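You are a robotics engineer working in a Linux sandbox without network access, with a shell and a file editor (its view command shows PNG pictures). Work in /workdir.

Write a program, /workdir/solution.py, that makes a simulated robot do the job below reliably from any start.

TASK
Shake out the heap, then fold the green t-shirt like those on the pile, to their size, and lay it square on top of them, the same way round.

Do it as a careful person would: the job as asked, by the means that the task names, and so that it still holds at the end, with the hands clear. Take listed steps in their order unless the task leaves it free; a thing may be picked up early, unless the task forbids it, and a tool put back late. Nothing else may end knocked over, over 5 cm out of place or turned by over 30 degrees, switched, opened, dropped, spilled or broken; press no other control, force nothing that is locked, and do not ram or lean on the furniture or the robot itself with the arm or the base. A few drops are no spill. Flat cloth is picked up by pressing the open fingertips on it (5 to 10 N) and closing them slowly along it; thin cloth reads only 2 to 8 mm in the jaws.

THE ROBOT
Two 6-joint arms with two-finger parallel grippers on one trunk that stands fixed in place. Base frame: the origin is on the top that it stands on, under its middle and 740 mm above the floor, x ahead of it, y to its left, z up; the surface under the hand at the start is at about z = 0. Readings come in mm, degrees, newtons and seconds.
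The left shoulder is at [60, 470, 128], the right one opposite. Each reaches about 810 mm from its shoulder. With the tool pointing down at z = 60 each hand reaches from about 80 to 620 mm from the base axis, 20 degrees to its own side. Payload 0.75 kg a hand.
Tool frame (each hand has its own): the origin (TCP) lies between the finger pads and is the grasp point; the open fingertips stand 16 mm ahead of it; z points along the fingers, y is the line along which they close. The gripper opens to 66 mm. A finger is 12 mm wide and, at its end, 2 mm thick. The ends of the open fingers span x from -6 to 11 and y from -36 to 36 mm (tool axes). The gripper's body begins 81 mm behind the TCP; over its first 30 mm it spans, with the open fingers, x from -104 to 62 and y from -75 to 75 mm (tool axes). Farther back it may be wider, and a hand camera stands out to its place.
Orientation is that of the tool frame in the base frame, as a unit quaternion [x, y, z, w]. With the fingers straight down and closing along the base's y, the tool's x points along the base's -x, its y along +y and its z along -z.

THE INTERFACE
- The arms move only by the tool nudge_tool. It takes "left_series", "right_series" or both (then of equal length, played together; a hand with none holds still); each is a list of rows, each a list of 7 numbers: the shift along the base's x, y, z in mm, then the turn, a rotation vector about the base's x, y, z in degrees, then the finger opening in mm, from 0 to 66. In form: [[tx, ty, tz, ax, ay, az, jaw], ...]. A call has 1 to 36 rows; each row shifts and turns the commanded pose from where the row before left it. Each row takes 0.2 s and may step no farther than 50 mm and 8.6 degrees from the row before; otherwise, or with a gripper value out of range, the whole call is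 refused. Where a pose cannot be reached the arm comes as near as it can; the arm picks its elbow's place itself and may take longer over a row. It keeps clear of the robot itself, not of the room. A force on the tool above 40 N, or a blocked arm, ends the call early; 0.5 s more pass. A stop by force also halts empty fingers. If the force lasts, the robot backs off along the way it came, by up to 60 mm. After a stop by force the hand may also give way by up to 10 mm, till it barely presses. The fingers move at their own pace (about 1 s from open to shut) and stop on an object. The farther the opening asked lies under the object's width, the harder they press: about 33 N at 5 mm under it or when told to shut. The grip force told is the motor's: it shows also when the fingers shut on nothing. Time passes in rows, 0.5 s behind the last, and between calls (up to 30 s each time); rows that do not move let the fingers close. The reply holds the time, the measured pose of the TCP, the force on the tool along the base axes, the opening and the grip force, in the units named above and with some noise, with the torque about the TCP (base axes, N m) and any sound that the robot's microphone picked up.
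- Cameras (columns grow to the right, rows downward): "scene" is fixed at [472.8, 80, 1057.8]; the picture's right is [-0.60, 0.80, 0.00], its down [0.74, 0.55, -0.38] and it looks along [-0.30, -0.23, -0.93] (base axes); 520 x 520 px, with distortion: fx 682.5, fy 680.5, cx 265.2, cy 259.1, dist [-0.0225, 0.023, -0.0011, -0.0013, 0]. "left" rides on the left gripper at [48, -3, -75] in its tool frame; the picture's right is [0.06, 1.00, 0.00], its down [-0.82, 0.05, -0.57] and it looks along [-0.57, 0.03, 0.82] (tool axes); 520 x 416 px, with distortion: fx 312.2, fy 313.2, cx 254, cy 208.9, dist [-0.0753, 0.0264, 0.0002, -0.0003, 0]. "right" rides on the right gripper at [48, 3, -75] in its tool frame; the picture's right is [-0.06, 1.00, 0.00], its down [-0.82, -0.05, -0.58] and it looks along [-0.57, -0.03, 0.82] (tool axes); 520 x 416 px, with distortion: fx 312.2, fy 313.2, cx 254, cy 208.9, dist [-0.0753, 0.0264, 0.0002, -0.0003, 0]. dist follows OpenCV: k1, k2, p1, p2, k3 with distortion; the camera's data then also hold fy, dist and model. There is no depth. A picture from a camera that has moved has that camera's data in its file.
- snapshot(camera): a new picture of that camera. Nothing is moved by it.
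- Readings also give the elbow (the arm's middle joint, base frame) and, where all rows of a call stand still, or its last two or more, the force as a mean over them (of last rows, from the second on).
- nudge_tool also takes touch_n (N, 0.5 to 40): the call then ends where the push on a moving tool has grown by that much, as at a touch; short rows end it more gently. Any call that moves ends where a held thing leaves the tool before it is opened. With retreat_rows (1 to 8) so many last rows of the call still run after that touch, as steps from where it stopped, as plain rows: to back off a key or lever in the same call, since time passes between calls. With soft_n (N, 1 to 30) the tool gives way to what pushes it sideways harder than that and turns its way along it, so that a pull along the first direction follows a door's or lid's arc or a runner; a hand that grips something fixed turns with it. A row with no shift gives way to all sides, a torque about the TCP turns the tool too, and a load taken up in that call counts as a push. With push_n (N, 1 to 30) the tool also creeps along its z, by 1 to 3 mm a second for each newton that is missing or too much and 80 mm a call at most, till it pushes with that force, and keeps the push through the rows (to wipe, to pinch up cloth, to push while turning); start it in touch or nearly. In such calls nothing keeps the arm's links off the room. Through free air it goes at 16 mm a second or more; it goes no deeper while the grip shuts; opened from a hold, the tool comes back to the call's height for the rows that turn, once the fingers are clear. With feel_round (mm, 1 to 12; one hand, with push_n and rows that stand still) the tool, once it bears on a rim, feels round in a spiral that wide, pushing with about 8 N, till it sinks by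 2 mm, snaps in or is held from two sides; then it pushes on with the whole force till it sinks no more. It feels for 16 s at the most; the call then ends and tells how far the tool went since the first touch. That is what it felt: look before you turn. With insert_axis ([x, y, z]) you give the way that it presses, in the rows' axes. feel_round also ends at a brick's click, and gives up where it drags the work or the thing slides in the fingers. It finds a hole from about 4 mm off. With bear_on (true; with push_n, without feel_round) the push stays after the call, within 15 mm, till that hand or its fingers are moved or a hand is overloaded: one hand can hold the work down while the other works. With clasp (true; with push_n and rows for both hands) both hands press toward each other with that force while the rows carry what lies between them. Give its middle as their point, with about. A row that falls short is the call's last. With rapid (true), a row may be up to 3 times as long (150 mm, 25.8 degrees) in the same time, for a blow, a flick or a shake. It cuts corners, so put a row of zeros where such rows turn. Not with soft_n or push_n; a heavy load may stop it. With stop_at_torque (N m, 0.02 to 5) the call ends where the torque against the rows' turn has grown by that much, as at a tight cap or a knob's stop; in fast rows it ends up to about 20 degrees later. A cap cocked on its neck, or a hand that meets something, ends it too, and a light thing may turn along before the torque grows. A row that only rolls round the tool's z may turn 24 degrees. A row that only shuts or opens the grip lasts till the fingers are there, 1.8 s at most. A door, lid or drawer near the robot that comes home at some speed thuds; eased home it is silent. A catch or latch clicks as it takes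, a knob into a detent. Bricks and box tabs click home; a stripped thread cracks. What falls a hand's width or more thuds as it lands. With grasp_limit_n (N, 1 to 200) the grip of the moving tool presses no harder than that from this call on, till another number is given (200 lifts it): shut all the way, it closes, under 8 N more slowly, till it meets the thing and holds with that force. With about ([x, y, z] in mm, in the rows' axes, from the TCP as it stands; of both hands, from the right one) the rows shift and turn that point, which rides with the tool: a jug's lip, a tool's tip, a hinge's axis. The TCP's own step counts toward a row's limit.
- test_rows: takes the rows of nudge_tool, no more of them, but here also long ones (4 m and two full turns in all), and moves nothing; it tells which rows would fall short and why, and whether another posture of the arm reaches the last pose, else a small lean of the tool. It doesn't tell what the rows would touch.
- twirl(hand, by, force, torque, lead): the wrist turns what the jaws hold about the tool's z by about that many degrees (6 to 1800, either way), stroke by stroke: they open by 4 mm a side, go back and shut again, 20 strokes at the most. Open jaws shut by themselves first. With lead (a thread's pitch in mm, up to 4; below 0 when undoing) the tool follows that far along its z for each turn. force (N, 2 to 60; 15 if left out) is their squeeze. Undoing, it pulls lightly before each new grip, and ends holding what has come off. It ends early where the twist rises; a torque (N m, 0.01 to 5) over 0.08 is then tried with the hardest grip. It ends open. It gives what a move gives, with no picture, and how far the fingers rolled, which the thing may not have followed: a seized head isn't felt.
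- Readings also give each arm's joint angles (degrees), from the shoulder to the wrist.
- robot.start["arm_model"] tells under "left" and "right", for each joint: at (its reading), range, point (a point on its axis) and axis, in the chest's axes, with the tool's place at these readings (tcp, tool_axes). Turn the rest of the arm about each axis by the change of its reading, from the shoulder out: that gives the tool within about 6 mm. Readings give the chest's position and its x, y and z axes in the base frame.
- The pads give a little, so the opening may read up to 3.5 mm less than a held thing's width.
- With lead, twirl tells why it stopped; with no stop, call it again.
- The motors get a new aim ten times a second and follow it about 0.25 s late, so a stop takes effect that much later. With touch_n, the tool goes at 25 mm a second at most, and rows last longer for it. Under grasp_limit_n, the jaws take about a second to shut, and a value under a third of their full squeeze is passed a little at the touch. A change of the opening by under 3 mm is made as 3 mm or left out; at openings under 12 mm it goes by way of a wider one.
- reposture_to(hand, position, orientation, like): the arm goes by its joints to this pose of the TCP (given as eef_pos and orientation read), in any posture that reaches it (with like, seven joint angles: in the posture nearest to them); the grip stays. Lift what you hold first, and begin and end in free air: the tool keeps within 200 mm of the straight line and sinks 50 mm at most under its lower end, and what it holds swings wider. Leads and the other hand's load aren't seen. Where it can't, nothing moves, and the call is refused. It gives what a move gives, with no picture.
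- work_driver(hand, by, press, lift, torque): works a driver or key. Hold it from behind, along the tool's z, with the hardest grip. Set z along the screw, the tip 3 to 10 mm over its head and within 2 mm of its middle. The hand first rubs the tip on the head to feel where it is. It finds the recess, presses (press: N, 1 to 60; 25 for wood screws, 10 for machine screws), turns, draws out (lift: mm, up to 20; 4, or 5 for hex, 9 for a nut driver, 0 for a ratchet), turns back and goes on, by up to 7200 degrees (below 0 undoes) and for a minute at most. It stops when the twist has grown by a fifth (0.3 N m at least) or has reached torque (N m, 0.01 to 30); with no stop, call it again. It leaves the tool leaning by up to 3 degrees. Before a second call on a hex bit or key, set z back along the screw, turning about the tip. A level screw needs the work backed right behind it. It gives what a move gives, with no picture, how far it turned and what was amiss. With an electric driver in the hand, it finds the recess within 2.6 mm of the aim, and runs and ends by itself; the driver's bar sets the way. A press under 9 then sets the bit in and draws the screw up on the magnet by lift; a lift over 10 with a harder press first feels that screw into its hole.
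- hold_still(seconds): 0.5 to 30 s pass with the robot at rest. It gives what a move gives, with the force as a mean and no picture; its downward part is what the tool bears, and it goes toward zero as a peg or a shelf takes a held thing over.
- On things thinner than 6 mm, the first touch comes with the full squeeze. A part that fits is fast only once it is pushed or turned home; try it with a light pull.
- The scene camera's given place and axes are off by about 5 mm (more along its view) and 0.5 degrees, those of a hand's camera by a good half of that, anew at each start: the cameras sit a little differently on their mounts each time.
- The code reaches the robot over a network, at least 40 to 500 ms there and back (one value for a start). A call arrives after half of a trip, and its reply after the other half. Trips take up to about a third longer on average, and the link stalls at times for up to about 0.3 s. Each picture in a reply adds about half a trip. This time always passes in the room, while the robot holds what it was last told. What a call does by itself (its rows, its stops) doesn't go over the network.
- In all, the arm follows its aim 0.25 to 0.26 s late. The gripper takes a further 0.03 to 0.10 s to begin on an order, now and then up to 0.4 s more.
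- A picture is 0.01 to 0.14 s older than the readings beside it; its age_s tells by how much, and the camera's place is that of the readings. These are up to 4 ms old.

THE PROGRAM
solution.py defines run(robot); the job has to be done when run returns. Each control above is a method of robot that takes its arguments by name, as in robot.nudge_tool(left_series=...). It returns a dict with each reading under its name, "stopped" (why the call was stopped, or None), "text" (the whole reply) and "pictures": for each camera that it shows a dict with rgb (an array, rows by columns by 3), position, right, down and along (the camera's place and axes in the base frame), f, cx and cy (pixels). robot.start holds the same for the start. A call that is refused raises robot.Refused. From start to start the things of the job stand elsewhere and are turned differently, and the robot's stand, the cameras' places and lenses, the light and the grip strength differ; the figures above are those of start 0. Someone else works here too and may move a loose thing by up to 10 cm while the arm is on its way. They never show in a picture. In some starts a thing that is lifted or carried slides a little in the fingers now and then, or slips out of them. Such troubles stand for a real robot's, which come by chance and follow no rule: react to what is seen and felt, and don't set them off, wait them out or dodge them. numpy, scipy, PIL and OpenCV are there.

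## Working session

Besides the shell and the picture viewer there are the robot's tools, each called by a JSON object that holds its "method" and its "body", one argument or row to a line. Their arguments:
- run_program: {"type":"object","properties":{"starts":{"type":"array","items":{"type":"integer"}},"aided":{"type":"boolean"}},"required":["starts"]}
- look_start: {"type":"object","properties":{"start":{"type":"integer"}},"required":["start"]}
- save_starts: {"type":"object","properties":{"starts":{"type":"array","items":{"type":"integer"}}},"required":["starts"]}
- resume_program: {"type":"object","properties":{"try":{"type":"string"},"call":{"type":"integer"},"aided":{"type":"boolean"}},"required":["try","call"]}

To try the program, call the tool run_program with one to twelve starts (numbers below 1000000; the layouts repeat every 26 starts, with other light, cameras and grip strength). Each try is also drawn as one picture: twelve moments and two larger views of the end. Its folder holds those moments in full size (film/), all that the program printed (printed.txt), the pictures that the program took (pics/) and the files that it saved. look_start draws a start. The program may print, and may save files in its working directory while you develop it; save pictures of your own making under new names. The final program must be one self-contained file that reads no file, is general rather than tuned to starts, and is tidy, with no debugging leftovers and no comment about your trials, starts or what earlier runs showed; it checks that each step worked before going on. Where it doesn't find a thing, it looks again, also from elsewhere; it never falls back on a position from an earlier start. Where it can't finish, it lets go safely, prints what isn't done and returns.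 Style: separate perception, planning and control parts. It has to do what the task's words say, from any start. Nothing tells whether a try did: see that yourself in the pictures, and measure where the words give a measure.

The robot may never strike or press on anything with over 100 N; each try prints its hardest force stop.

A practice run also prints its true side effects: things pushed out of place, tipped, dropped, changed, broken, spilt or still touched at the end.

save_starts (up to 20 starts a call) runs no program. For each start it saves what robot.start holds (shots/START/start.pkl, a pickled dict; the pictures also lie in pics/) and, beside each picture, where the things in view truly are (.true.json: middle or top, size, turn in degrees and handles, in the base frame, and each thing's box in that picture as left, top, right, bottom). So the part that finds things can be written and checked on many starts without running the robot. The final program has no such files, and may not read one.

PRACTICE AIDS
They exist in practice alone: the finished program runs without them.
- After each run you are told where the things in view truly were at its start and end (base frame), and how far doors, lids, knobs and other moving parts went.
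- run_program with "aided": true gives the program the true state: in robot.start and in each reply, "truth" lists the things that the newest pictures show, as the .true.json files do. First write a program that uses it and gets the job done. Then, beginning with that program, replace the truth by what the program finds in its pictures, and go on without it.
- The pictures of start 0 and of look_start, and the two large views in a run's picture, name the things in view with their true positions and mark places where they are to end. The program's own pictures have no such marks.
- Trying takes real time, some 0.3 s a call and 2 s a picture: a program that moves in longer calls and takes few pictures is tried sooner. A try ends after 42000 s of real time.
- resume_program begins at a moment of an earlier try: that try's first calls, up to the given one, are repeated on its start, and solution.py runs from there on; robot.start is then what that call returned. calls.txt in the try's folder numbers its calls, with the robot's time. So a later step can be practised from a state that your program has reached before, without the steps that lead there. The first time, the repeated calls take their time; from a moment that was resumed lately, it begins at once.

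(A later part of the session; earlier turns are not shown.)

```bash
cd /workdir && cat src/c_plan.py src/c_ways.py
```

```text
# ----------------------------------------------------------------------------- planning: the arms
# A pose is six numbers: the place of the fingertips, then yaw (the heading of the ridge that the
# fingers pinch up), roll (about that ridge) and tilt (about the line along which they close).

TIP = 16.0
UPPER_ARM, UPPER_ARM_BEND, FOREARM, HAND_LENGTH, FULL_REACH = 305.9, 11.25, 300.0, 216.0, 795.0
HAND_BALLS = np.array([[0, 22, -21, 12], [0, -22, -21, 12], [0, 28, -61, 20], [0, -28, -61, 20],
                       [0, 55, -113, 24], [0, -55, -113, 24], [0, 0, -130, 46], [0, 0, -176, 42],
                       [0, 0, -216, 46], [-60, 0, -131, 26], [-92, 0, -136, 32], [44, 0, -104, 20]], float)
BALL_RADII = np.r_[HAND_BALLS[:, 3], 48, 45, 42, 40, 40, 40]
ROOM_BACK, ROOM_FRONT, ROOM_SIDE = -190, 555, 548
ATTITUDES = np.stack(np.meshgrid(np.arange(0, 360, 15.0), np.arange(-60, 61, 12.0), np.arange(-66, 67, 11.0),
                                 indexing="ij"), -1)
STEP_PRICES = 1.2, 0.3, 0.8
APPROACH, HOVER, PILE_MARGIN, HAND_GAP = 130, 45, 16, 14
FORBIDDEN = 1e4


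def euler(order, *angles):
    return Rotation.from_euler(order, np.stack(angles, -1), degrees=True).as_matrix()


def axes_of(poses):
    yaw, roll, tilt = np.reshape(poses, (-1, 6))[:, 3:].T
    return euler("ZXY", yaw, roll, 180 - tilt)


def poses_of(tips, axes):
    yaw, roll, pitch = Rotation.from_matrix(axes).as_euler("ZXY", degrees=True).T
    return np.c_[tips, yaw, roll, wrap(180 - pitch)]


def shifted(poses, shift):
    return poses + np.r_[shift, np.zeros(6 - len(shift))]


def gaps(balls, others):
    """The free space between two arms."""
    squares = (balls ** 2).sum(-1)[..., None] + (others ** 2).sum(-1)[..., None, :]
    distance = np.sqrt(abs(squares - 2 * balls @ np.swapaxes(others, -1, -2)))
    return (distance - BALL_RADII[:, None] - BALL_RADII).min((-1, -2))


def tightness(slack):
    """The cost of having only this much room."""
    return np.where(slack < 0, FORBIDDEN - 100 * slack, 3 * np.exp(-np.maximum(slack, 0) / 8))


class Arm:
    """The joints and the bulk of one arm, with its elbow up."""

    def __init__(self, shoulder):
        self.shoulder = np.asarray(shoulder, float)

    def solve(self, poses):
        """The joint angles for poses, balls that enclose the arm, and how far the joints are from their ends."""
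        tips, axes = np.reshape(poses, (-1, 6))[:, :3], axes_of(poses)
        wrist = tips - HAND_LENGTH * axes[:, :, 2] - self.shoulder
        out, reach, swing = norm(wrist[:, :2]), norm(wrist), heading(wrist.T)

        def corner(link, other):
            return np.degrees(np.arccos(np.clip((link ** 2 + reach ** 2 - other ** 2) / (2 * link * reach), -1, 1)))

        slope = heading((wrist[:, 2], out))
        upper, lower = slope - corner(UPPER_ARM, FOREARM), slope + corner(FOREARM, UPPER_ARM)
        hand = np.swapaxes(euler("ZY", swing, lower), 1, 2) @ axes
        lift, elbow_angle = upper - UPPER_ARM_BEND, lower - upper + UPPER_ARM_BEND
        twist, spin = heading(hand[:, :, 2].T), heading((-hand[:, 2, 0], hand[:, 2, 1]))
        bend = np.degrees(np.arccos(np.clip(hand[:, 2, 2], -1, 1)))
        elbow = UPPER_ARM * euler("ZY", swing, upper)[:, :, 2]
        share = np.linspace(0, 0.85, 6)[:, None]
        balls = np.concatenate([tips[:, None] + HAND_BALLS[:, :3] @ np.swapaxes(axes, 1, 2),
                                self.shoulder + elbow[:, None] * (1 - share) + wrist[:, None] * share], 1)
        slack = np.min([596 - reach, (out - 80) / 3, 3 * (68 - lift), 3 * (172 - elbow_angle), 3 * (bend - 22),
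                        3 * (122 - bend), 150 - abs(twist), 162 - abs(spin)], axis=0)
        return np.c_[swing, lift, elbow_angle, twist, bend, spin], balls, slack

    def poses(self, joints):
        swing, lift, elbow_angle, twist, bend, spin = np.reshape(joints, (-1, 6)).T
        forearm = euler("ZY", swing, lift + elbow_angle)
        axes = forearm @ euler("ZYZ", twist, bend, spin)
        wrist = UPPER_ARM * euler("ZY", swing, lift + UPPER_ARM_BEND)[:, :, 2] + FOREARM * forearm[:, :, 2]
        return poses_of(self.shoulder + wrist + HAND_LENGTH * axes[:, :, 2], axes)


@dataclass
class Hold:
    """A pinch and the way that the fingertips are to go with it."""

    track: np.ndarray       # from the pinch to where the cloth is let go
    ridge: float            # the best heading for the pinched ridge
    inward: np.ndarray      # where to try again if the fingers shut on nothing
    jaw: float = 30.0
    turn: object = 0.0      # of the cloth about the vertical, at each point of the track
    lean: object = 0.0      # the level part of the direction that the fingers should point in
    splay: object = 0.0     # how far the ridge's far end is tipped up, at each point of the track
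    stiffness: float = 1.0  # how much it harms to twist the cloth against the fingers
    sways: tuple = ()       # (index, shift): the hand must be able to move so from that point of the track
    price: float = 0.0      # what speaks against this hold
    thinnest: float = 0.0   # a narrower grip has missed some of the layers
    sweep: object = 0.0     # how the opened fingers go on, to brush the released edge down
    peek: object = 0.0      # how far beside the pinch the hand hovers, to see an edge of the cloth


@dataclass
class Way:
    """How one hand goes along a hold."""

    cost: float
    pinch: int              # the attitude that it pinches in
    poses: np.ndarray
    balls: np.ndarray       # that enclose the arm in each pose


def cheapest_attitudes(costs):
    """The cheapest way through the grid of attitudes, one step at most from each stage to the next.

    Returns what the way from each first attitude costs, and the best of these ways.
    """
    totals, shape = [costs[-1]], ATTITUDES.shape[:3]
    for cost in costs[-2::-1]:
        total = totals[-1].reshape(shape)
        for axis, price in enumerate(STEP_PRICES):
            index = np.arange(shape[axis])
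            before, after = (total.take(index + k, axis, mode="clip" if axis else "wrap") for k in (-1, 1))
            total = np.minimum(total, np.minimum(before, after) + price)
        totals.append(total.ravel() + cost)
    steps = np.array(list(itertools.product((-1, 0, 1), repeat=3)))
    way = [np.argmin(totals[-1])]
    for total in totals[-2::-1]:
        near = np.ravel_multi_index((np.unravel_index(way[-1], shape) + steps).T, shape, mode=("wrap", "clip", "clip"))
        way.append(near[np.argmin(total[near] + abs(steps) @ STEP_PRICES)])
    return totals[-1], way


class Options:
    """All attitudes that one hand could have along a hold, and what they cost.

    The stages are the approach, the hover, the points of the track, the sweep and the retreat.
    """

    def __init__(self, planner, hand, hold):
        count = len(hold.track)
        home = planner.arms[hand].shoulder[:2]
        first, last = hold.track[0], hold.track[-1] + hold.sweep
        points = np.vstack([first + at(25 * unit(home - first[:2]), APPROACH), first + hold.peek + (0, 0, HOVER),
                            hold.track, last, last + at(15 * unit(home - last[:2]), 70)])
        stage = np.r_[0, 0, np.arange(count), count - 1, count - 1]
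        self.poses = np.concatenate(np.broadcast_arrays(points[:, None], ATTITUDES.reshape(-1, 3)), -1)
        yaw, roll, tilt = ATTITUDES.reshape(-1, 3).T
        self.poses[..., 3] += hold.ridge + np.broadcast_to(hold.turn, count)[stage, None]
        self.poses[..., 5] += np.cos(np.radians(yaw)) * np.broadcast_to(hold.splay, count)[stage, None]
        size = self.poses.shape[:2]
        slack, balls = planner.slack(hand, self.poses)
        self.balls = balls.reshape(*size, -1, 3)
        self.spin = planner.arms[hand].solve(self.poses)[0][:, 5].reshape(size)
        pointing = axes_of(self.poses)[:, :2, 2].reshape(*size, 2)
        lean = np.broadcast_to(hold.lean, (count, 2))[stage, None]
        self.costs = tightness(slack).reshape(size) + 30 / count * norm(pointing - lean) ** 2
        self.costs[2:-2][hold.track[:, 2] == first[2]] += FORBIDDEN * (roll != 0)
        self.costs[2] += (self.costs[1] + FORBIDDEN * (abs(tilt) > 45) + (tilt / 22) ** 2
                          + 14 * (hold.stiffness * np.sin(np.radians(yaw))) ** 2 + hold.price)
        for index, shift in hold.sways:
            self.costs[2 + index] += tightness(planner.slack(hand, shifted(self.poses[2 + index], shift))[0])
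        self.firmness = max(hold.stiffness - 1, 0) * stage[:, None] / stage.sum()

    def alone(self):
        """The best ways from each of the most promising pinches, without regard to the other arm."""
        return [self.choose(pinch) for pinch in np.argsort(cheapest_attitudes(self.costs[2:])[0])[:24]]

    def choose(self, pinch, other=None):
        """The best way from this attitude at the pinch that keeps clear of the other arm's way."""
        yaw, _, tilt = (ATTITUDES.reshape(-1, 3) - ATTITUDES.reshape(-1, 3)[pinch]).T
        costs = self.costs + self.firmness * ((wrap(yaw) / 15) ** 2 + (tilt / 20) ** 2)
        costs[2] += FORBIDDEN * (np.arange(len(yaw)) != pinch)
        for cost, balls, other_balls in zip(costs, self.balls, other.balls if other else ()):
            free = cost < FORBIDDEN
            cost[free] += tightness(gaps(balls[free], other_balls) - HAND_GAP)
        for _ in range(6):
            totals, way = cheapest_attitudes(np.delete(costs, 1, 0))
            chosen = np.arange(len(costs)), np.insert(way, 1, way[1])
            spin = self.spin[chosen]
            wraps = np.flatnonzero(abs(np.diff(spin)) > 180)
            if not len(wraps):
                break
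            costs += FORBIDDEN * (abs(self.spin) > abs(spin[wraps[0]:wraps[0] + 2]).min() - 4)
        return Way(totals.min() + FORBIDDEN * len(wraps), pinch, self.poses[chosen], self.balls[chosen])


class Planner:
    """Finds poses and ways that the arms can take without touching each other or the room."""

    def __init__(self, start):
        self.arms = {h: Arm(np.add(start["arm_model"][h]["point"][1], start["chest position"])) for h in HANDS}
        self.pile = None
        self.mounts = {}
        for hand in HANDS:
            axes = Rotation.from_quat(start[hand + "_orientation"]).as_matrix()
            camera = Camera(start["pictures"][hand], True)
            self.mounts[hand] = (camera.position - start[hand + "_eef_pos"]) @ axes - (0, 0, TIP), camera.axes @ axes

    def slack(self, hand, poses):
        """How much room each pose leaves, and the balls that enclose the arm there."""
        _, balls, slack = self.arms[hand].solve(poses)
        plan, low = balls[..., :2], balls[..., 2] - BALL_RADII
        front = ROOM_FRONT
        foot = np.where(low < 30, 105, np.where(low < 190, 65, -999))
        limits = [ROOM_SIDE - abs(plan[..., 1]), plan[..., 0] - ROOM_BACK, norm(plan) - np.where(low < 70, 56, 42),
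                  norm(plan - self.arms[hand].shoulder[:2]) - foot]
        if self.pile is not None:
            outside = np.maximum(abs(self.pile.local(plan)) - self.pile.size / 2 - PILE_MARGIN, 0)
            limits.append(np.hypot(norm(outside), np.maximum(balls[..., 2] - PILE_TOP, 0)))
            front = max(front, self.pile.corners()[:, 0].max() + 130)
        limits.append(front - plan[..., 0])
        return np.min([slack, low[:, 4:].min(1), (np.min(limits, axis=0) - BALL_RADII).min(1)], axis=0), balls

    def rest(self, hand):
        return np.array([330, 440 * SIDE[hand], 220, -6 * SIDE[hand], 0, 0], float)

    def carry(self, holds):
        """The cost of some holds and each hand's poses for them."""
        if any(norm(hold.track - self.arms[hand].shoulder).max() > FULL_REACH for hand, hold in holds.items()):
            return np.inf, {}
        options = {hand: Options(self, hand, hold) for hand, hold in holds.items()}

        def total(ways):
            return sum(way.cost for way in ways.values())

        def least(ways):
            crowding = [tightness(gaps(a.balls[2], b.balls[2]) - HAND_GAP) for a, b in itertools.permutations(ways.values(), 2)]
            return total(ways) + sum(crowding)

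        def give_way(ways, first, second):
            ways = dict(ways)
            for hand, other in ((first, second), (second, first), (first, second)):
                ways[hand] = options[hand].choose(ways[hand].pinch, ways[other])
            return ways

        pairings = sorted((dict(zip(holds, ways)) for ways in itertools.product(*(o.alone() for o in options.values()))), key=least)
        found = pairings[:1]
        if len(holds) == 2 and total(found[0]) < FORBIDDEN and gaps(*(way.balls for way in found[0].values())).min() < 30:
            found = []
            for ways, order in itertools.product(pairings[:4], (HANDS, HANDS[::-1])):
                if all(total(other) > least(ways) + 10 for other in found):
                    found.append(give_way(ways, *order))
        best = min(found, key=total)
        return total(best), {hand: way.poses for hand, way in best.items()}

    def swings(self, hand, start, goal):
        """Some free ways, by the joints, from one pose to another: their detour, poses and balls."""
        arm, share = self.arms[hand], np.linspace(0, 1, 31)[:, None]
        first, last = arm.solve([start, goal])[0]
        floor = np.minimum(np.minimum(start[2] + 250 * share, goal[2] + 250 * (1 - share)) - 6, APPROACH - 6).T
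        need = min(0, *self.slack(hand, [start, goal])[0]) - 2
        found = []
        for scales in (np.linspace(0, 1, 60), np.linspace(0.5, 2.5, 600)):
            detours = np.random.default_rng(0).normal(size=(len(scales), 6)) * (12, 10, 14, 14, 18, 14) * scales[:, None]
            poses = arm.poses(first + (last - first) * share + np.sin(np.pi * share) * detours[:, None])
            slack, balls = self.slack(hand, poses)
            poses, slack, balls = (a.reshape(len(scales), len(share), *a.shape[1:]) for a in (poses, slack, balls))
            free = (slack.min(1) > need) & (poses[..., 2] > floor).all(1)
            found += [(norm(detours[i]), poses[i], balls[i]) for i in np.flatnonzero(free)]
            if found:
                break
        found.sort(key=lambda way: way[0])
        return found[:3] + found[3::max(1, len(found) // 7)]

    def route(self, starts, goals):
        """Poses that bring the empty hands to their goals together, or None."""
        ways = [self.swings(h, starts[h], goals[h]) if h in goals else [(0, None, self.slack(h, starts[h])[1])]
                for h in HANDS]
        best, lowest = None, FORBIDDEN
        for left, right in itertools.product(*ways):
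            gap = gaps(left[2], right[2])
            cost = 0.05 * (left[0] + right[0]) + tightness(gap.min() - min(10, gap[0] - 2, gap[-1] - 2))
            if cost < lowest:
                best, lowest = {h: way[1] for h, way in zip(HANDS, (left, right)) if h in goals}, cost
        return best

    def hover(self, hand, point):
        """The most upright pose with the fingertips at this point."""
        poses = np.concatenate(np.broadcast_arrays(point, ATTITUDES.reshape(-1, 3)), -1)
        spin = self.arms[hand].solve(poses)[0][:, 5]
        return poses[np.argmin(tightness(self.slack(hand, poses)[0]) + norm(poses[:, 4:]) / 10 + abs(spin) / 60)]

    def viewpoint(self, hand, points):
        """The cost and the pose from which the hand's camera sees most of these points from above."""
        place, camera_axes = self.mounts[hand]
        attitudes = ATTITUDES.reshape(-1, 3)
        axes = axes_of(np.c_[0 * attitudes, attitudes])
        middle = points.mean(0)
        homeward = Frame(middle[:2], heading(self.arms[hand].shoulder - middle))
        found = []
        for height, aside in itertools.product((280, 340, 400), ((0, 0), (80, 0), (-80, 0), (0, 80), (0, -80))):
            eye = at(homeward.world(aside), middle[2] + height)
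            poses = np.c_[eye - axes @ place, attitudes]
            local = (points - eye) @ axes @ camera_axes.T
            u, v = np.moveaxis(local[..., :2] / np.maximum(local[..., 2:], 1), -1, 0)
            lost = behind_fingers(1.15 * u, v + 0.05) | (abs(u) > 0.74) | (abs(v) > 0.6)
            cost = tightness(self.slack(hand, poses)[0]) + 80 * lost.mean(1) + norm(aside) / 20 + height / 200
            found.append((cost.min(), poses[np.argmin(cost)]))
        return min(found, key=lambda view: view[0])



# ----------------------------------------------------------------------------- planning: the cloth
# The shirt stays face up. A fold is made by lifting both ends of its line, so that the flap hangs
# down, and by laying the line down again on a slant, so that the flap trails under the rest.
# Each plan is a list of alternatives; an alternative gives a hold for each hand that takes part.

SHAKE_DEPTH = 100
LINE_JAW, LINE_INSET, LINE_LENGTH, LINE_LEAN, LINE_SWEEP, LINE_SHAKES = 40, 20, 404, 0.4, 18, 1
TUCK_STRETCH = 3
STACK_LEAN, STACK_JAW, STACK_BITE, STACK_STRETCH, STACK_SWEEP, STACK_STIFF, SPLAY = 0.5, 66, 22, 4, 15, 20, 28
SPREAD_SPAN, TIP_JAW = 442, 38
TOP_SPARE, PRINT_ASIDE, ROUNDING, LEAST_SPAN, END_SHORT, LAY_SCALE = 12, 4, 2, 94, 22, 1.0
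BOARD_RIM, BOARD_GYRATION = 18, 92

# Ways of the fingertips, as (distance ahead of where they end, height).
SPREAD_WAY = [(-110, 375), (-195, 325), (-195, 275), (-140, 218), (-70, 182), (10, 167), (95, 164), (80, 128),
              (50, 82), (22, 44), (0, 14)]
SIDE_WAY = [(-260, 360), (-305, 325), (-280, 262), (-225, 200), (-168, 140), (-113, 88), (-65, 50), (-30, 26), (0, 12)]
TUCK_WAY = [(0, 0), (-12, 35), (-35, 80), (-70, 122), (-120, 158), (-168, 170), (-160, 142), (-120, 108), (-80, 70),
            (-45, 40), (-20, 22), (0, 12)]
PEEL_WAY = [(0, 0), (-5, 45), (-18, 100), (-35, 160), (-50, 220), (-50, 270)]
STACK_WAY = [(-217, 268), (-216, 240), (-213, 215), (-195, 191), (-172, 167), (-135, 132), (-96, 96), (-55, 58),
             (-23, 33), (0, 20)]
DRAG_WAY = [(-1, 500), (-0.9, 430), (-0.7, 320), (-0.48, 200), (-0.26, 90), (-0.11, 35), (0, 15)]


@dataclass
class Hang:
    """How the shirt hangs between the hands, and how they lay it down."""

    span: float
    height: float
    shakes: int
    way: list
    lean: float = 0.0
    sweep: float = 0.0


def spread_hang(higher):
    return Hang(SPREAD_SPAN, 395, 2, [(x, z + higher * (120 < z < 200)) for x, z in SPREAD_WAY])


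def line_hang(length):
    return Hang(length - 2 * LINE_INSET, 395, LINE_SHAKES, SIDE_WAY, LINE_LEAN, LINE_SWEEP)


def either_way(first, second):
    return [dict(zip(HANDS, pair)) for pair in ((first, second), (second, first))]


def trailing(count, last, lean):
    """A lean that grows over the last points of a track."""
    return np.r_[np.zeros(count - last), np.linspace(0, 1, last)][:, None] * lean


def tip_grip(shirt, tip, depth=20):
    """A pinch just inside a corner, with its ridge pointing into the cloth."""
    inward = shirt.inward(tip)
    return Hold(at([tip + depth * inward], 0), heading(inward), inward, TIP_JAW)


def line_grip(end, inward, deeper=0):
    """A pinch through both faces of the shirt, just inside one end of a fold line."""
    return Hold(at([end + (LINE_INSET + deeper) * inward], 0), heading(inward), inward, LINE_JAW + deeper, stiffness=2, thinnest=2.3)


def plan_hang(grips, goal, hang):
    """Lifts the shirt by a left and a right grip, spreads it, and lays it down along the goal's axis."""
    pinches = np.array([grip.track[0, :2] for grip in grips])
    middle, span = pinches.mean(0), norm(pinches[0] - pinches[1])
    leftward = goal.across * np.sign(goal.across[1])
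    swing = wrap(heading(leftward) - heading(pinches[0] - pinches[1]))
    top = np.array([285, goal.origin[1]])
    shares = np.array([0, 0, 0.08, 0.22, 0.38, 0.54, 0.7, 0.86, 1, 1])
    heights = np.r_[np.linspace(0, hang.height, len(shares) - 1), hang.height]
    spans = np.r_[span + (0.88 * hang.span - span) * shares[:-1] ** (1.5 if span < 0.88 * hang.span else 0.3), hang.span]
    progress = np.r_[shares, np.ones(len(hang.way))]

    def hold(grip, side, shift):
        outward = side * direction(heading(leftward) - swing * (1 - progress))
        lift = at(middle + (top - middle) * shares[:, None] + outward[:len(shares)] * spans[:, None] / 2, heights)
        lay = [at(goal.world((x, 0)) + (shift, 0) + outward[-1] * (hang.span - 12 * (z > 250)) / 2, z) for x, z in hang.way]
        turn = swing + wrap(heading(-outward[0]) - heading(grip.inward))
        lean = -0.35 * progress[:, None] * outward + trailing(len(progress), 5, -hang.lean * goal.along)
        sways = [(len(lift) - 1, (0, 0, -SHAKE_DEPTH))] if hang.shakes else []
        return replace(grip, track=np.vstack([lift, lay]), turn=turn * progress, lean=lean, sways=sways,
                       price=abs(shift) / 3, sweep=at(hang.sweep * goal.along, 3))

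    return [{hand: hold(grip, SIDE[hand], shift) for hand, grip in zip(HANDS, grips)} for shift in (0, 25, -25)]


def plan_drag(hand, grip, start, end):
    """Lifts the shirt high by one point and lays it out in a line, so that its farthest corner lies at the start."""
    lay = np.array([at(end + share * (end - start), z) for share, z in DRAG_WAY])
    shares = np.linspace(0, 1, 9)[:-1, None]
    track = np.vstack([grip.track[0] + (lay[0] - grip.track[0]) * shares ** (2, 2, 1), lay])
    return {hand: replace(grip, track=track, stiffness=0.5, sways=[(len(shares), (0, 0, -SHAKE_DEPTH))])}


def plan_tuck(grips, outward):
    """Raises a fold line until its flap hangs free, and lays it back where it was, with the flap under it."""
    distance, height = np.transpose(TUCK_WAY)
    holds = []
    for grip in grips:
        stretch = TUCK_STRETCH * np.minimum(np.arange(len(height)) / 3, 1)[:, None] * grip.inward
        track = at(grip.track[0, :2] + distance[:, None] * outward - stretch, height)
        holds.append(replace(grip, track=track, lean=trailing(len(track), 5, -LINE_LEAN * outward),
                             sweep=at(LINE_SWEEP * outward, 3)))
    return either_way(*holds)


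def slid(pile, distance, turn):
    """The pile's box after it has gone this far to its left, along an arc that turns it."""
    return pile.moved(distance * direction(pile.angle + 90 + turn / 2), turn)


def plan_push(hand, pile, distance, turn):
    """Slides the pile by the edge of its board, with the open fingertips on the table."""
    way = np.sign(distance)
    contact = np.array([np.clip(np.radians(turn) / distance * BOARD_GYRATION ** 2, -60, 60),
                        -way * (pile.size[1] / 2 + BOARD_RIM + 6)])
    shares = np.array([0, 0, 0.33, 0.67, 1])
    boards = [slid(pile, share * distance, share * turn) for share in shares]
    track = at([board.world(contact) for board in boards], 0)
    track[0, :2] -= 30 * way * pile.across
    return [{hand: Hold(track, pile.angle + 90, None, OPEN, turn * shares, 0.33 * way * pile.across,
                       stiffness=60, sweep=at(-25 * way * boards[-1].across, 15))}]


def cross_fold(strip, pile):
    """A frame on the middle of the strip's cross fold, facing the hem, and how far to either side to pinch.

    The pinches take in the inner edges of the flaps, where those hang in balance with their sleeves.
    """
    box = Box(strip.outline, -90)
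    star = box.local(strip.star)
    middle = Frame(box.world((star[0] + COLLAR_AHEAD - pile.size[0] - TOP_SPARE, 0)), box.angle + 90)
    centre = middle.local(MAP_POINTS[strip.print].mean(0))[0] - PRINT_ASIDE
    edges = np.array([middle.local(strip.end(middle, 0, way))[0] for way in (-1, 1)])
    reach = np.clip(2 * abs(edges - centre) + 2 * ROUNDING - BODY_WIDTH / 2 + STACK_BITE, 25, 70)
    pinches = centre + (-1, 1) * (reach + max(0, LEAST_SPAN - reach.sum()) / 2)
    return Frame(middle.world((edges.mean(), 0)), box.angle + 180), edges.mean() - pinches


def plan_stacking(start, pinches, pile):
    """Lifts the strip by its cross fold and lays it on the pile, collar first, with the hem end under it."""
    end = Frame(pile.world((END_SHORT - pile.size[0] / 2, 0)), pile.angle + 180)
    turn = wrap(end.angle - start.angle)
    rise = np.array([at(start.world((x, 0)), z + 3) for x, z in PEEL_WAY])
    lay = np.array([at(end.world((x * LAY_SCALE, 0)), z + PILE_TOP) for x, z in STACK_WAY])
    swing = np.linspace(at(rise[-1], lay[0, 2]), lay[0], 6)[:-1]
    progress = np.r_[np.zeros(len(rise)), np.linspace(0, 1, 6)[:-1], np.ones(len(lay))]
    raised = np.minimum(np.arange(len(progress)) / 3, 1)
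    holds = []
    for aside in pinches:
        outward = np.sign(aside) * direction(start.angle + 90 + turn * progress)
        track = np.vstack([rise, swing, lay]) + at((abs(aside) + STACK_STRETCH * raised[:, None]) * outward, 0)
        lean = trailing(len(track), 5, -STACK_LEAN * end.along) - 0.7 * raised[:, None] * outward
        holds.append(Hold(track, heading(-outward[0]), outward[0], STACK_JAW, turn * progress, lean, SPLAY * raised,
                          STACK_STIFF, thinnest=4.4, sweep=at(STACK_SWEEP * end.along, 3), peek=at(25 * outward[0], 0)))
    return either_way(*holds)
```

```bash
cd /workdir && cat src/dev.py tools/make.py; cat tools/story.py tools/lk.py tools/score.py; ls tools runs | head -120
```

```text
# ============================ development only
import time as _time, json as _json, traceback as _tb
_log=open('log.txt','w'); _t0=_time.time(); _S={'n':0,'truth':[]}
def log(*a): print(*a,file=_log,flush=True)
def _I(v): return np.round(np.array(v,float)).astype(int).tolist()
class _Robot:
    def __init__(s,r): s.r=r; s.start=r.start; s.Refused=r.Refused; s.keep(r.start)
    def keep(s,l):
        for t in l.get('truth') or []:
            k=t['name']+('top' if t['name'].startswith('folded') and t['centre'][2]>30 else ''); _S[k]=t
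        return l
    def nudge_tool(s,**k):
        l=s.keep(s.r.nudge_tool(**k)); _S['n']+=1
        for ln in l['text'].split('\n'):
            if not any(k in ln.split(':')[0] for k in('clock','eef','orient','ft_','grip_w','finger_f','joint angles','joints allow','elbow','chest','mean force','so far')): log('     !',ln[:200])
        return l
    def reposture_to(s,**k):
        log('REPOSTURE',k['hand']); _S['n']+=1; l=s.r.reposture_to(**k); log('   ',l[k['hand']+'_joint angles'],l['stopped']); return l
    def snapshot(s,**k):
        _S['n']+=1; return s.keep(s.r.snapshot(**k))
def _tee():
    t=_S.get('green t-shirt')
    if t:
        K=np.array(t['corners'])[:,:2]
        log('     tee own',_I(t['own_corners']),'neck',_I(t['neck']),'open',t['lies_open'],'top',t['top_z'],'corners',_I(K),'sides',_I(norm(K-np.roll(K,1,0))))
def _pile():
    t=_S.get('folded green t-shirttop')
    return (_I(t['centre'][:2]),wrap(t['yaw']+90)) if t else None
def _wrap(cls,name,after=None,before=None):
    f=getattr(cls,name) if cls else globals()[name]
    def g(*a,**k):
        if before: before(*a,**k)
        t=_time.process_time()
        try: r=f(*a,**k)
        except (Setback,GiveUp) as e:
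            if not getattr(e,'told',0): log('SETBACK in',name,':',e); e.told=1
            raise
        _S['cpu']=_time.process_time()-t
        if after: after(r,*a,**k)
        return r
    if cls: setattr(cls,name,g)
    else: globals()[name]=g
def _show(tag):
    def f(r,s,*a,**k):
        l=s.reading; o='%s #%d t%.1f w%.0f'%(tag,_S['n'],l['clock'],_time.time()-_t0)
        for h in (a[0] if a and isinstance(a[0],dict) else HANDS): o+=' | %s %s c%s F%s w%.1f'%(h[0],_I(s.pose(h)[:3]),_I(np.r_[s.aim[h][:3],wrap(s.aim[h][3:])]),_I(l[h+'_ft_force']),l[h+'_grip_width'])
        log(o.replace(', ',','))
    return f
for _n in('let_go','carry','shake','settle','press'): _wrap(Hands,_n,_show(_n))
_wrap(Hands,'work_jaws',lambda r,s,j,**k: _show('  shut')(r,s,j) if min(j.values())==0 else None)
_wrap(Hands,'play'); _wrap(Hands,'travel'); _wrap(Job,'take'); _wrap(Eyes,'offset'); _wrap(Eyes,'from_above')
_wrap(None,'register',lambda r,c,tip,v,f,*a,**k: log('  register #%d'%_S['n'],_I(tip),None if r[0] is None else _I(r[0]),'agree %.2f cpu %.1f'%(r[1],_S['cpu'])))
_wrap(None,'local_offset',lambda r,c,v,f,e: log('  offset #%d'%_S['n'],_I(f),_I(r[0]),'exp',_I(e),'agree %.2f'%r[1],_I(_S['green t-shirt']['neck']) if 'green t-shirt' in _S else ''))
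_wrap(Planner,'carry',lambda r,s,holds: log('  plan cost %.1f cpu %.1f'%(r[0],_S['cpu']),*[(h[0],_I(np.r_[w[2,:2],wrap(w[2,3:])]),_I(np.r_[w[-2,:2],wrap(w[-2,3:])])) for h,w in r[1].items()]))
_wrap(Options,'__init__',lambda r,s,p,h,hold: [log('    blocked',h,i,_I(s.poses[i,0,:3]),_I((FORBIDDEN-c.min())/100)) for i,c in enumerate(s.costs) if c.min()>=FORBIDDEN])
_wrap(Eyes,'find_shirt',lambda r,s,*a: (log('LOOK #%d'%_S['n'],*(('centre',_I(r.centre),'area',_I(area(r.mask)),'print',_I(area(r.print)),'star',None if r.star is None else _I(r.star),'diag',_I(norm(np.subtract(*r.diagonal())))) if r else ('NONE',))),_tee()))
_wrap(Eyes,'sight_pile',lambda r,*a: log('PILE #%d'%_S['n'],r and (_I(r.box.origin),round(r.box.angle,1),_I(r.box.size),'star',_I(r.box.local(r.top.star)),len(r.top.hidden)),'true',_pile()))
_wrap(Eyes,'find_pile',lambda r,*a: log('PILE close',_I(r.origin),round(r.angle,1),'true',_pile()))
def _top(r,s):
    b=s.sighting.box; L=b.local(r.outline); _S['k']=_S.get('k',0)+1
    log('TOP #%d'%_S['n'],'pile',_pile()); _tee(); log('     seen','over',_I(L.max(0)-b.size/2),_I(-L.min(0)-b.size/2),'fill %.2f'%(area(r.mask)/Box(r.outline,0).size.prod()),'star',None if r.star is None else _I(b.local(r.star)))
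    A,B=np.meshgrid(np.arange(160,-160,-1.),np.arange(150,-150,-1.),indexing='ij'); c=copy.copy(_S['cam']); G=globals(); keep=G['MAP_POINTS']; G['MAP_POINTS']=b.world(np.dstack([A,B]))
    im=c.top_view(r.view.height)[0][...,::-1].copy(); G['MAP_POINTS']=keep
    cv2.polylines(im,[np.round((160,150)-b.local(s.sighting.top.outline))[:,::-1].astype(np.int32)],True,(0,0,255),1); cv2.imwrite('top_%d.png'%_S['k'],im)
_wrap(Eyes,'top_of_pile',_top)
_wrap(Hands,'camera',lambda r,*a:_S.update(cam=r))
_wrap(None,'cross_fold',lambda r,s,p: log('CROSS',_I(r[0].origin),round(r[0].angle,1),_I(r[1]),'box',_I(Box(s.outline,-90).size),'star',_I(r[0].local(s.star))))
for _n in('drag_by_corner','hang_by_diagonal','hang_by_sleeves','take_off_pile','recover','fold_first_side','fold_second_side','stack','push_pile'):
    _wrap(Job,_n,before=lambda *a,_n=_n,**k: _step(_n))
_LIMIT=3600
def _step(n):
    log('STEP',n); _S['watch']=n in('stack','push_pile')
    if n[:4] in('drag','hang','take','fold') and _time.time()-_t0>_LIMIT: raise GiveUp('dev time limit')
_wrap(Job,'folded_so_far')
def _save(r,*a):
    if r:
        import pickle,gzip; _S['look']='look_%03d'%_S['n']; _S['im']=im=r.view.rgb[...,::-1].copy(); im[~r.view.seen]//=2; cv2.imwrite(_S['look']+'.png',im)
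        cv2.imwrite(_S['look']+'m.png',(r.view.green*100+r.view.seen*50).astype(np.uint8))
_wrap(Eyes,'find_shirt',_save)
def _mark(s,poses,holds):
    for h,o in holds.items(): cv2.circle(_S['im'],_I((o.track[0,:2]-MAP_CORNER)/CELL),3,(0,0,255) if h=='right' else (255,0,0),-1)
    cv2.imwrite(_S['look']+'g.png',_S['im'])
_wrap(Hands,'pinch',before=_mark)
for _n in [n for n in list(globals()) if n.startswith('plan_') and n!='plan_drag']:
    _wrap(None,_n,before=lambda *a,_n=_n,**k: log(_n.upper(),*[(_I(x.origin),round(x.angle,1),_I(getattr(x,'size',0))) if isinstance(x,Frame) else _I(x) for x in a if not isinstance(x,(Cloth,str,Hang,Hold,dict)) and not (isinstance(x,list) and isinstance(x[0],Hold))]))
def _hanging(r,s,w,*a,**k):
    if not _S.get('watch'): return
    s.robot.snapshot(camera='scene'); t=_S.get('green t-shirt')
    a,b=(s.pose(h)[:3] for h in HANDS); f=Frame((a+b)[:2]/2,heading(a-b)-90); L=lambda P:_I(np.c_[f.local(np.array(P)[:,:2]),np.array(P)[:,2:]])
    log('     HANG',L(t['corners']),'own',L(t['own_corners']),'neck',L([t['neck']]))
_wrap(Hands,'carry',_hanging)
def _resume(r):
    st=r.start=dict(r.start); log('RESUME',[k for k in st if 'left' not in k and 'right' not in k],list(st['pictures']))
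    st['pictures']={h:r.snapshot(camera=h)['pictures'][h] for h in HANDS}
    st.setdefault('arm_model',{h:{'point':[0,[60,470*SIDE[h],0]]} for h in HANDS})
    job=Job(r); job.lifted=True
    def pile(x,y,a): job.planner.pile=Box(Frame((x,y),a).world([(110,91),(-110,91),(-110,-91),(110,-91)]),a)
    def offsets(l,r): job.eyes.offsets={'left':[np.array(l,float)],'right':[np.array(r,float)]}
    G=globals(); G.update(job=job,pile=pile,offsets=offsets); log(_RESUME)
    try: exec(_RESUME,G)
    except Exception as e: log(_tb.format_exc()); print('CRASH',repr(e)[:150])
_run=run
def run(robot):
    if _RESUME: return _resume(_Robot(robot))
    if _KEYS:
        p=robot.start['pictures']; k=p['left']['f']*7+p['scene']['f']+3*p['scene']['position'][0]
        v=_KEYS[min(_KEYS,key=lambda q:abs(q-k))]; log('VARIANT',v); exec(v,globals())
    r=_Robot(robot)
    try: _run(r)
    except Exception as e: log(_tb.format_exc()); print('CRASH',repr(e)[:150])
    r.snapshot(camera='scene'); log('END #%d'%_S['n'],'pile',_pile()); _tee()
"""make.py final | make.py [start='python statements' ...] : builds solution.py (with logging unless final)"""
import sys,pickle,glob
src=''.join(open(f).read() for f in sorted(glob.glob('/workdir/src/?_*.py')))
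if sys.argv[1:]!=['final']:
    K={}; R=None
    if sys.argv[1:2]==['resume']: R=sys.argv[2]; del sys.argv[1:]
    for a in sys.argv[1:]:
        s,v=a.split('=',1); p=pickle.load(open(f'/workdir/shots/{s}/start.pkl','rb'))['pictures']
        K[round(float(p['left']['f']*7+p['scene']['f']+3*p['scene']['position'][0]),1)]=v
    assert len(K)==len(sys.argv)-1
    src+=''.join(open(f).read() for f in glob.glob('/workdir/src/exp.py'))+open('/workdir/src/dev.py').read()+f'_KEYS={K!r}; _RESUME={R!r}\n'; print([int(a.split('=')[0]) for a in sys.argv[1:]])
open('/workdir/solution.py','w').write(src)
"""story.py run [starts]: one line per start with the ops and setbacks"""
import sys,glob,re
run=sys.argv[1]
for d in ([f'/workdir/runs/{run}_start{s}' for s in sys.argv[2:]] or sorted(glob.glob(f'/workdir/runs/{run}_start*'),key=lambda d:int(re.findall(r'start(\d+)',d)[0]))):
    o=[]
    for l in open(d+'/log.txt'):
        if l.startswith('STEP'): o.append(l.split()[1].replace('hang_by_','').replace('fold_','').replace('_side','').replace('_by_corner','').replace('_pile',''))
        if 'SETBACK' in l: o.append('!['+l.split(':',1)[1].strip()[:62]+']')
        if 'Error' in l: o.append(l.strip())
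    print(d.split('start')[1],' '.join(o))
"""lk.py N scale run first starts: the saved map views of the shirt, with grips"""
import sys,glob,os,cv2,numpy as np
from geo import sheet
ims=[]; sl=slice(*[int(x) if x else None for x in sys.argv[4].split(':')])
for st in sys.argv[5:]:
    for f in sorted(glob.glob(f'/workdir/runs/{sys.argv[3]}_start{st}/look_???.png'))[sl]:
        g=f[:-4]+'g.png'; im=cv2.imread(g if os.path.exists(g) else f)
        B=int(st)%26 in(1,7,8,15,19,21); im=im[170:510,70:360] if B else im[50:390,70:360]
        im=cv2.resize(np.ascontiguousarray(im.transpose(1,0,2)[::-1,::-1]),None,fx=float(sys.argv[2]),fy=float(sys.argv[2]),interpolation=cv2.INTER_AREA); im=cv2.convertScaleAbs(im,alpha=1.3)
        cv2.putText(im,st+' '+f[-7:-4],(3,14),0,.5,(0,0,255),1); ims.append(im)
cv2.imwrite('/workdir/view/a.png',sheet(ims,int(sys.argv[1])))
"""score.py run [all]: true corners of the shirt in the frame of the pile's top shirt, at each look at the pile"""
import sys,glob,re,json,numpy as np
for d in sorted(glob.glob(f'/workdir/runs/{sys.argv[1]}_*'),key=lambda d:int(re.search(r'start(\d+)',d)[1])):
    t=open(d+'/log.txt').read(); M=list(re.finditer(r'TOP #\d+ pile \((\[.*?\]), (-?[\d.]+)\)\n.*own (\[.*\]) neck (\[.*?\]) open ([\d.]+) top ([\d.]+) corners (\[.*\]) sides (.*)\n\s*seen (.*)',t))
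    for m in M if len(sys.argv)>2 else M[:1]+M[1:][-1:]:
        c=np.array(eval(m[1])); a=np.radians(float(m[2])); R=np.array([[np.cos(a),np.sin(a)],[-np.sin(a),np.cos(a)]]); L=lambda s:np.round((np.array(eval(s))[...,:2]-c)@R.T).astype(int).tolist()
        K=sorted(L(m[7]),key=lambda p:(p[0]>-20,p[1]))
        print(' '.join(map(str,(d.split('start')[1],K,'hem',L(m[3])[:2],'neck',L(m[4]),'top',m[6][:-2],m[9]))).replace(', ',','))
runs:
004_start25
005_start17
005_start25
005_start7
006_start1
006_start17
006_start18
006_start25
006_start4
006_start6
007_start17
007_start4
007_start6
007_start7
008_start17
008_start21
008_start25
008_start4
008_start6
008_start7
009_start17
009_start21
009_start25
009_start4
009_start6
009_start7
010_start10
010_start11
010_start12
010_start13
010_start14
010_start16
010_start20
010_start24
010_start25
010_start4
010_start5
010_start6
011_start10
011_start12
011_start14
011_start16
011_start18
011_start20
011_start22
011_start24
011_start25
011_start3
011_start4
011_start6
013_start1
013_start10
013_start12
013_start14
013_start16
013_start18
013_start3
013_start4
013_start5
013_start6
013_start7
013_start9
014_start10
014_start12
014_start14
014_start16
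014_start18
014_start20
014_start22
014_start3
014_start4
014_start5
014_start6
014_start9
015_start0
015_start1
015_start10
015_start14
015_start15
015_start2
015_start20
015_start24
015_start3
015_start4
015_start6
015_start7
016_start12
016_start14
016_start15
016_start17
016_start2
016_start20
016_start23
016_start24
016_start4
016_start5
016_start7
016_start9
017_start12
017_start14
017_start15
017_start17
017_start2
017_start22
017_start23
017_start24
017_start4
017_start5
017_start7
017_start9
018_start11
018_start13
018_start14
018_start20
019_start11
019_start12
019_start15
019_start17
019_start2
```

```bash
cd /workdir/tools && export OMP_NUM_THREADS=1 && python story.py 024 && grep -n -v "HANG\|blocked" ../runs/024_start22/log.txt | awk '/STEP stack/{f=1} f' | cut -c1-260 | head -70
```

```text
1 sleeves first second stack
2 sleeves first second stack
4 sleeves first second stack push push
7 sleeves first second stack
8 sleeves sleeves first second stack
10 sleeves first second ![a side did not fold straight] recover drag drag diagonal ![stopped in row 1 (left hand): the force on the tool passed its] recover drag drag diagonal
11 sleeves first second stack push push
14 sleeves first second stack push push
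18 sleeves first second stack push push
19 sleeves first second stack
21 sleeves sleeves first second stack
22 sleeves first second stack push ![a pose was out of reach] recover drag push
48:STEP stack
49:PILE #60 ([408, 306], 180.0, [220, 180], 'star', [26, 0], 0) true ([408, 308], 177.0)
50:PILE close [403, 315] 180.0 true ([408, 308], 177.0)
51:LOOK #64 centre [228, -96] area 72616 print 4688 star [241, -239] diag 450
52:     tee own [[258, 119, 2], [196, 107, 1], [281, -218, 5], [216, -222, 5]] neck [240, -306, 2] open 0.5 top 30.0 corners [[327, -299], [324, 115], [140, 106], [152, -297]] sides [175, 414, 184, 403]
53:CROSS [228, -89] 90.6 [54, -40] box [432, 180] star [-150, -12]
54:PLAN_STACKING ([228, -89], 90.6, 0) [54, -40] ([403, 315], 180.0, [220, 180])
55:  plan cost inf cpu 0.0
56:  plan cost inf cpu 0.0
57:PLAN_STACKING ([228, -89], 90.6, 0) [54, -40] ([403, 307], 171.0, [220, 180])
58:  plan cost inf cpu 0.0
59:  plan cost inf cpu 0.0
60:PLAN_STACKING ([228, -89], 90.6, 0) [54, -40] ([401, 292], 166.5, [220, 180])
61:  plan cost inf cpu 0.0
62:  plan cost inf cpu 0.0
63:PLAN_STACKING ([228, -89], 90.6, 0) [54, -40] ([399, 277], 166.0, [220, 180])
64:  plan cost inf cpu 0.0
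65:  plan cost inf cpu 0.0
66:PLAN_STACKING ([228, -89], 90.6, 0) [54, -40] ([397, 262], 166.0, [220, 180])
68:  plan cost 10313.6 cpu 2.0 ('l', [174, -89, 1, 0, 11], [511, 293, -104, -12, 39]) ('r', [268, -88, 1, 0, -44], [486, 195, -104, 24, -61])
69:  plan cost inf cpu 0.0
70:PLAN_STACKING ([228, -89], 90.6, 0) [54, -40] ([395, 247], 166.0, [220, 180])
71:  plan cost 60.5 cpu 1.9 ('l', [174, -89, 1, 0, 11], [509, 279, -104, -12, 39]) ('r', [268, -88, 1, 0, -44], [484, 180, -104, 12, -61])
72:  plan cost inf cpu 0.0
73:STEP push_pile
74:PLAN_PUSH ([403, 315], 180.0, [220, 180]) 90 -14
75:  plan cost 6.5 cpu 0.3 ('l', [426, 459, -90, 0, 0], [448, 355, -104, 0, 0])
76:settle #68 t156.6 w1942 | l [423,458,6] c[429,464,10,-90,0,0] F[-3,0,1] w50.1
77:press #70 t159.2 w1946 | l [426,458,1] c[429,464,10,-90,0,0] F[-2,-1,11] w50.4
78:PILE #74 ([395, 238], 168.7, [220, 182], 'star', [27, 0], 0) true ([397, 239], 165.0)
79:PILE close [394, 247] 168.7 true ([397, 239], 165.0)
80:LOOK #78 centre [228, -96] area 72636 print 4660 star [241, -239] diag 449
81:     tee own [[258, 119, 2], [196, 107, 1], [281, -218, 5], [216, -222, 5]] neck [240, -306, 2] open 0.5 top 30.0 corners [[327, -299], [324, 115], [140, 106], [152, -297]] sides [175, 414, 184, 403]
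82:CROSS [229, -89] 90.6 [55, -39] box [432, 180] star [-150, -11]
83:PLAN_STACKING ([229, -89], 90.6, 0) [55, -39] ([394, 247], 168.7, [220, 182])
84:  plan cost 526.2 cpu 2.1 ('l', [174, -89, -179, 0, -11], [506, 284, 79, -12, -39]) ('r', [268, -88, -179, 0, 44], [486, 184, 79, -12, 72])
85:  plan cost inf cpu 0.0
86:PLAN_STACKING ([229, -89], 90.6, 0) [55, -39] ([394, 247], 168.7, [220, 182])
87:  plan cost 526.2 cpu 2.2 ('l', [174, -89, -179, 0, -11], [506, 284, 79, -12, -39]) ('r', [268, -88, -179, 0, 44], [486, 184, 79, -12, 72])
88:  plan cost inf cpu 0.0
89:  offset #81 [149, -90] [-16, -8] exp [-10, -10] agree 1.00 [240, -306, 2]
90:  offset #82 [293, -88] [7, -3] exp [-5, -3] agree 0.44 [240, -306, 2]
91:settle #85 t196.2 w2068 | l [186,-80,7] c[193,-80,13,-179,0,-11] F[0,-5,2] w66.1 | r [277,-86,8] c[279,-84,11,-179,0,44] F[-5,-7,7] w65.5
92:press #87 t198.8 w2152 | l [187,-82,4] c[193,-80,13,-179,0,-11] F[-1,-5,9] w66.1 | r [277,-85,7] c[279,-84,11,-179,0,44] F[5,2,10] w65.5
93:  shut #88 t201.3 w2268 | l [190,-82,5] c[193,-80,13,-179,0,-11] F[-1,3,9] w6.7 | r [273,-81,6] c[279,-84,11,-179,0,44] F[5,6,12] w6.2
94:carry #89 t208.8 w2590 | l [279,324,287] c[280,330,291,-176,-24,-15] F[2,-4,2] w6.2 | r [258,233,278] c[260,230,292,79,36,72] F[2,5,2] w5.9
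96:carry #91 t210.9 w2668 | l [280,326,266] c[283,335,269,-176,-24,-15] F[1,-5,2] w6.2 | r [263,229,263] c[264,225,281,79,48,72] F[2,6,2] w5.6
98:carry #93 t212.9 w2724 | l [298,325,245] c[303,334,244,-176,-24,-15] F[-1,-4,0] w6.4 | r [280,226,248] c[281,222,261,79,48,72] F[1,4,2] w5.6
100:carry #95 t215.4 w2797 | l [326,325,213] c[328,330,217,169,-36,-33] F[3,-6,0] w6.2 | r [300,221,218] c[304,217,232,79,48,72] F[2,3,3] w5.6
102:carry #97 t217.8 w2903 | l [358,314,183] c[361,318,187,154,-48,-40] F[1,-5,0] w6.2 | r [338,210,176] c[343,210,197,79,48,72] F[-4,-8,0] w5.6
104:     ! left hand out of reach, approached as far as the arm can: row 8 (row 8: joint 4 at its end (1 is at the shoulder); short by 11.0 mm and 7.0 degrees)
105:     ! left hand out of reach, approached as far as the arm can: row 1 (row 1: joint 4 at its end (1 is at the shoulder); short by 8.0 mm and 5.0 degrees)
106:     ! left hand out of reach, approached as far as the arm can: row 1 (row 1: joint 4 at its end (1 is at the shoulder); short by 8.0 mm and 5.0 degrees)
107:     ! left hand out of reach, approached as far as the arm can: row 1 (row 1: joint 4 at its end (1 is at the shoulder); short by 8.0 mm and 5.0 degrees)
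108:     ! left hand out of reach, approached as far as the arm can: row 1 (row 1: joint 4 at its end (1 is at the shoulder); short by 8.0 mm and 5.0 degrees)
109:     ! left hand out of reach, approached as far as the arm can: row 1 (row 1: joint 4 at its end (1 is at the shoulder); short by 8.0 mm and 5.0 degrees)
110:     ! left hand out of reach, approached as far as the arm can: row 1 (row 1: joint 4 at its end (1 is at the shoulder); short by 7.0 mm and 5.0 degrees)
111:     ! left hand out of reach, approached as far as the arm can: row 1 (row 1: joint 4 at its end (1 is at the shoulder); short by 8.0 mm and 5.0 degrees)
112:SETBACK in carry : a pose was out of reach
113:STEP recover
114:  plan cost 35.0 cpu 0.8 ('r', [260, -100, 60, 0, 11], [260, -410, 60, 12, 11])
115:REPOSTURE left
116:    [6.4, -16.3, 0.0, 106.9, 0.0, 90.5, -0.4] None
117:carry #112 t243.8 w3681 | r [286,120,497] c[260,118,500,60,60,66] F[-1,-2,-4] w5.6
118:shake #113 t247.8 w3742 | l [327,440,214] c[330,440,220,-6,0,0] F[-3,0,-2] w30.5 | r [282,112,507] c[260,118,500,60,60,66] F[-5,-10,-9] w5.6
119:carry #114 t253.7 w3839 | r [277,-418,39] c[260,-410,15,60,12,11] F[2,1,3] w5.6
120:let_go #116 t256.7 w3881 | r [258,-423,101] c[246,-414,85,60,12,11] F[0,1,-3] w17.6
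121:LOOK #119 centre [266, -319] area 39580 print 4576 star [200, -343] diag 330
122:     tee own [[272, -313, 2], [324, -203, 2], [272, -167, 4], [232, -285, 14]] neck [243, -279, 2] open 0.27 top 56.0 corners [[364, -253], [272, -154], [175, -338], [267, -464]] sides [232, 135, 208, 156]
123:STEP drag_by_corner
```

```bash
cd /workdir/tools && export OMP_NUM_THREADS=1 && python lk.py 5 0.9 024 0: 10
```

```text
(no output)
```

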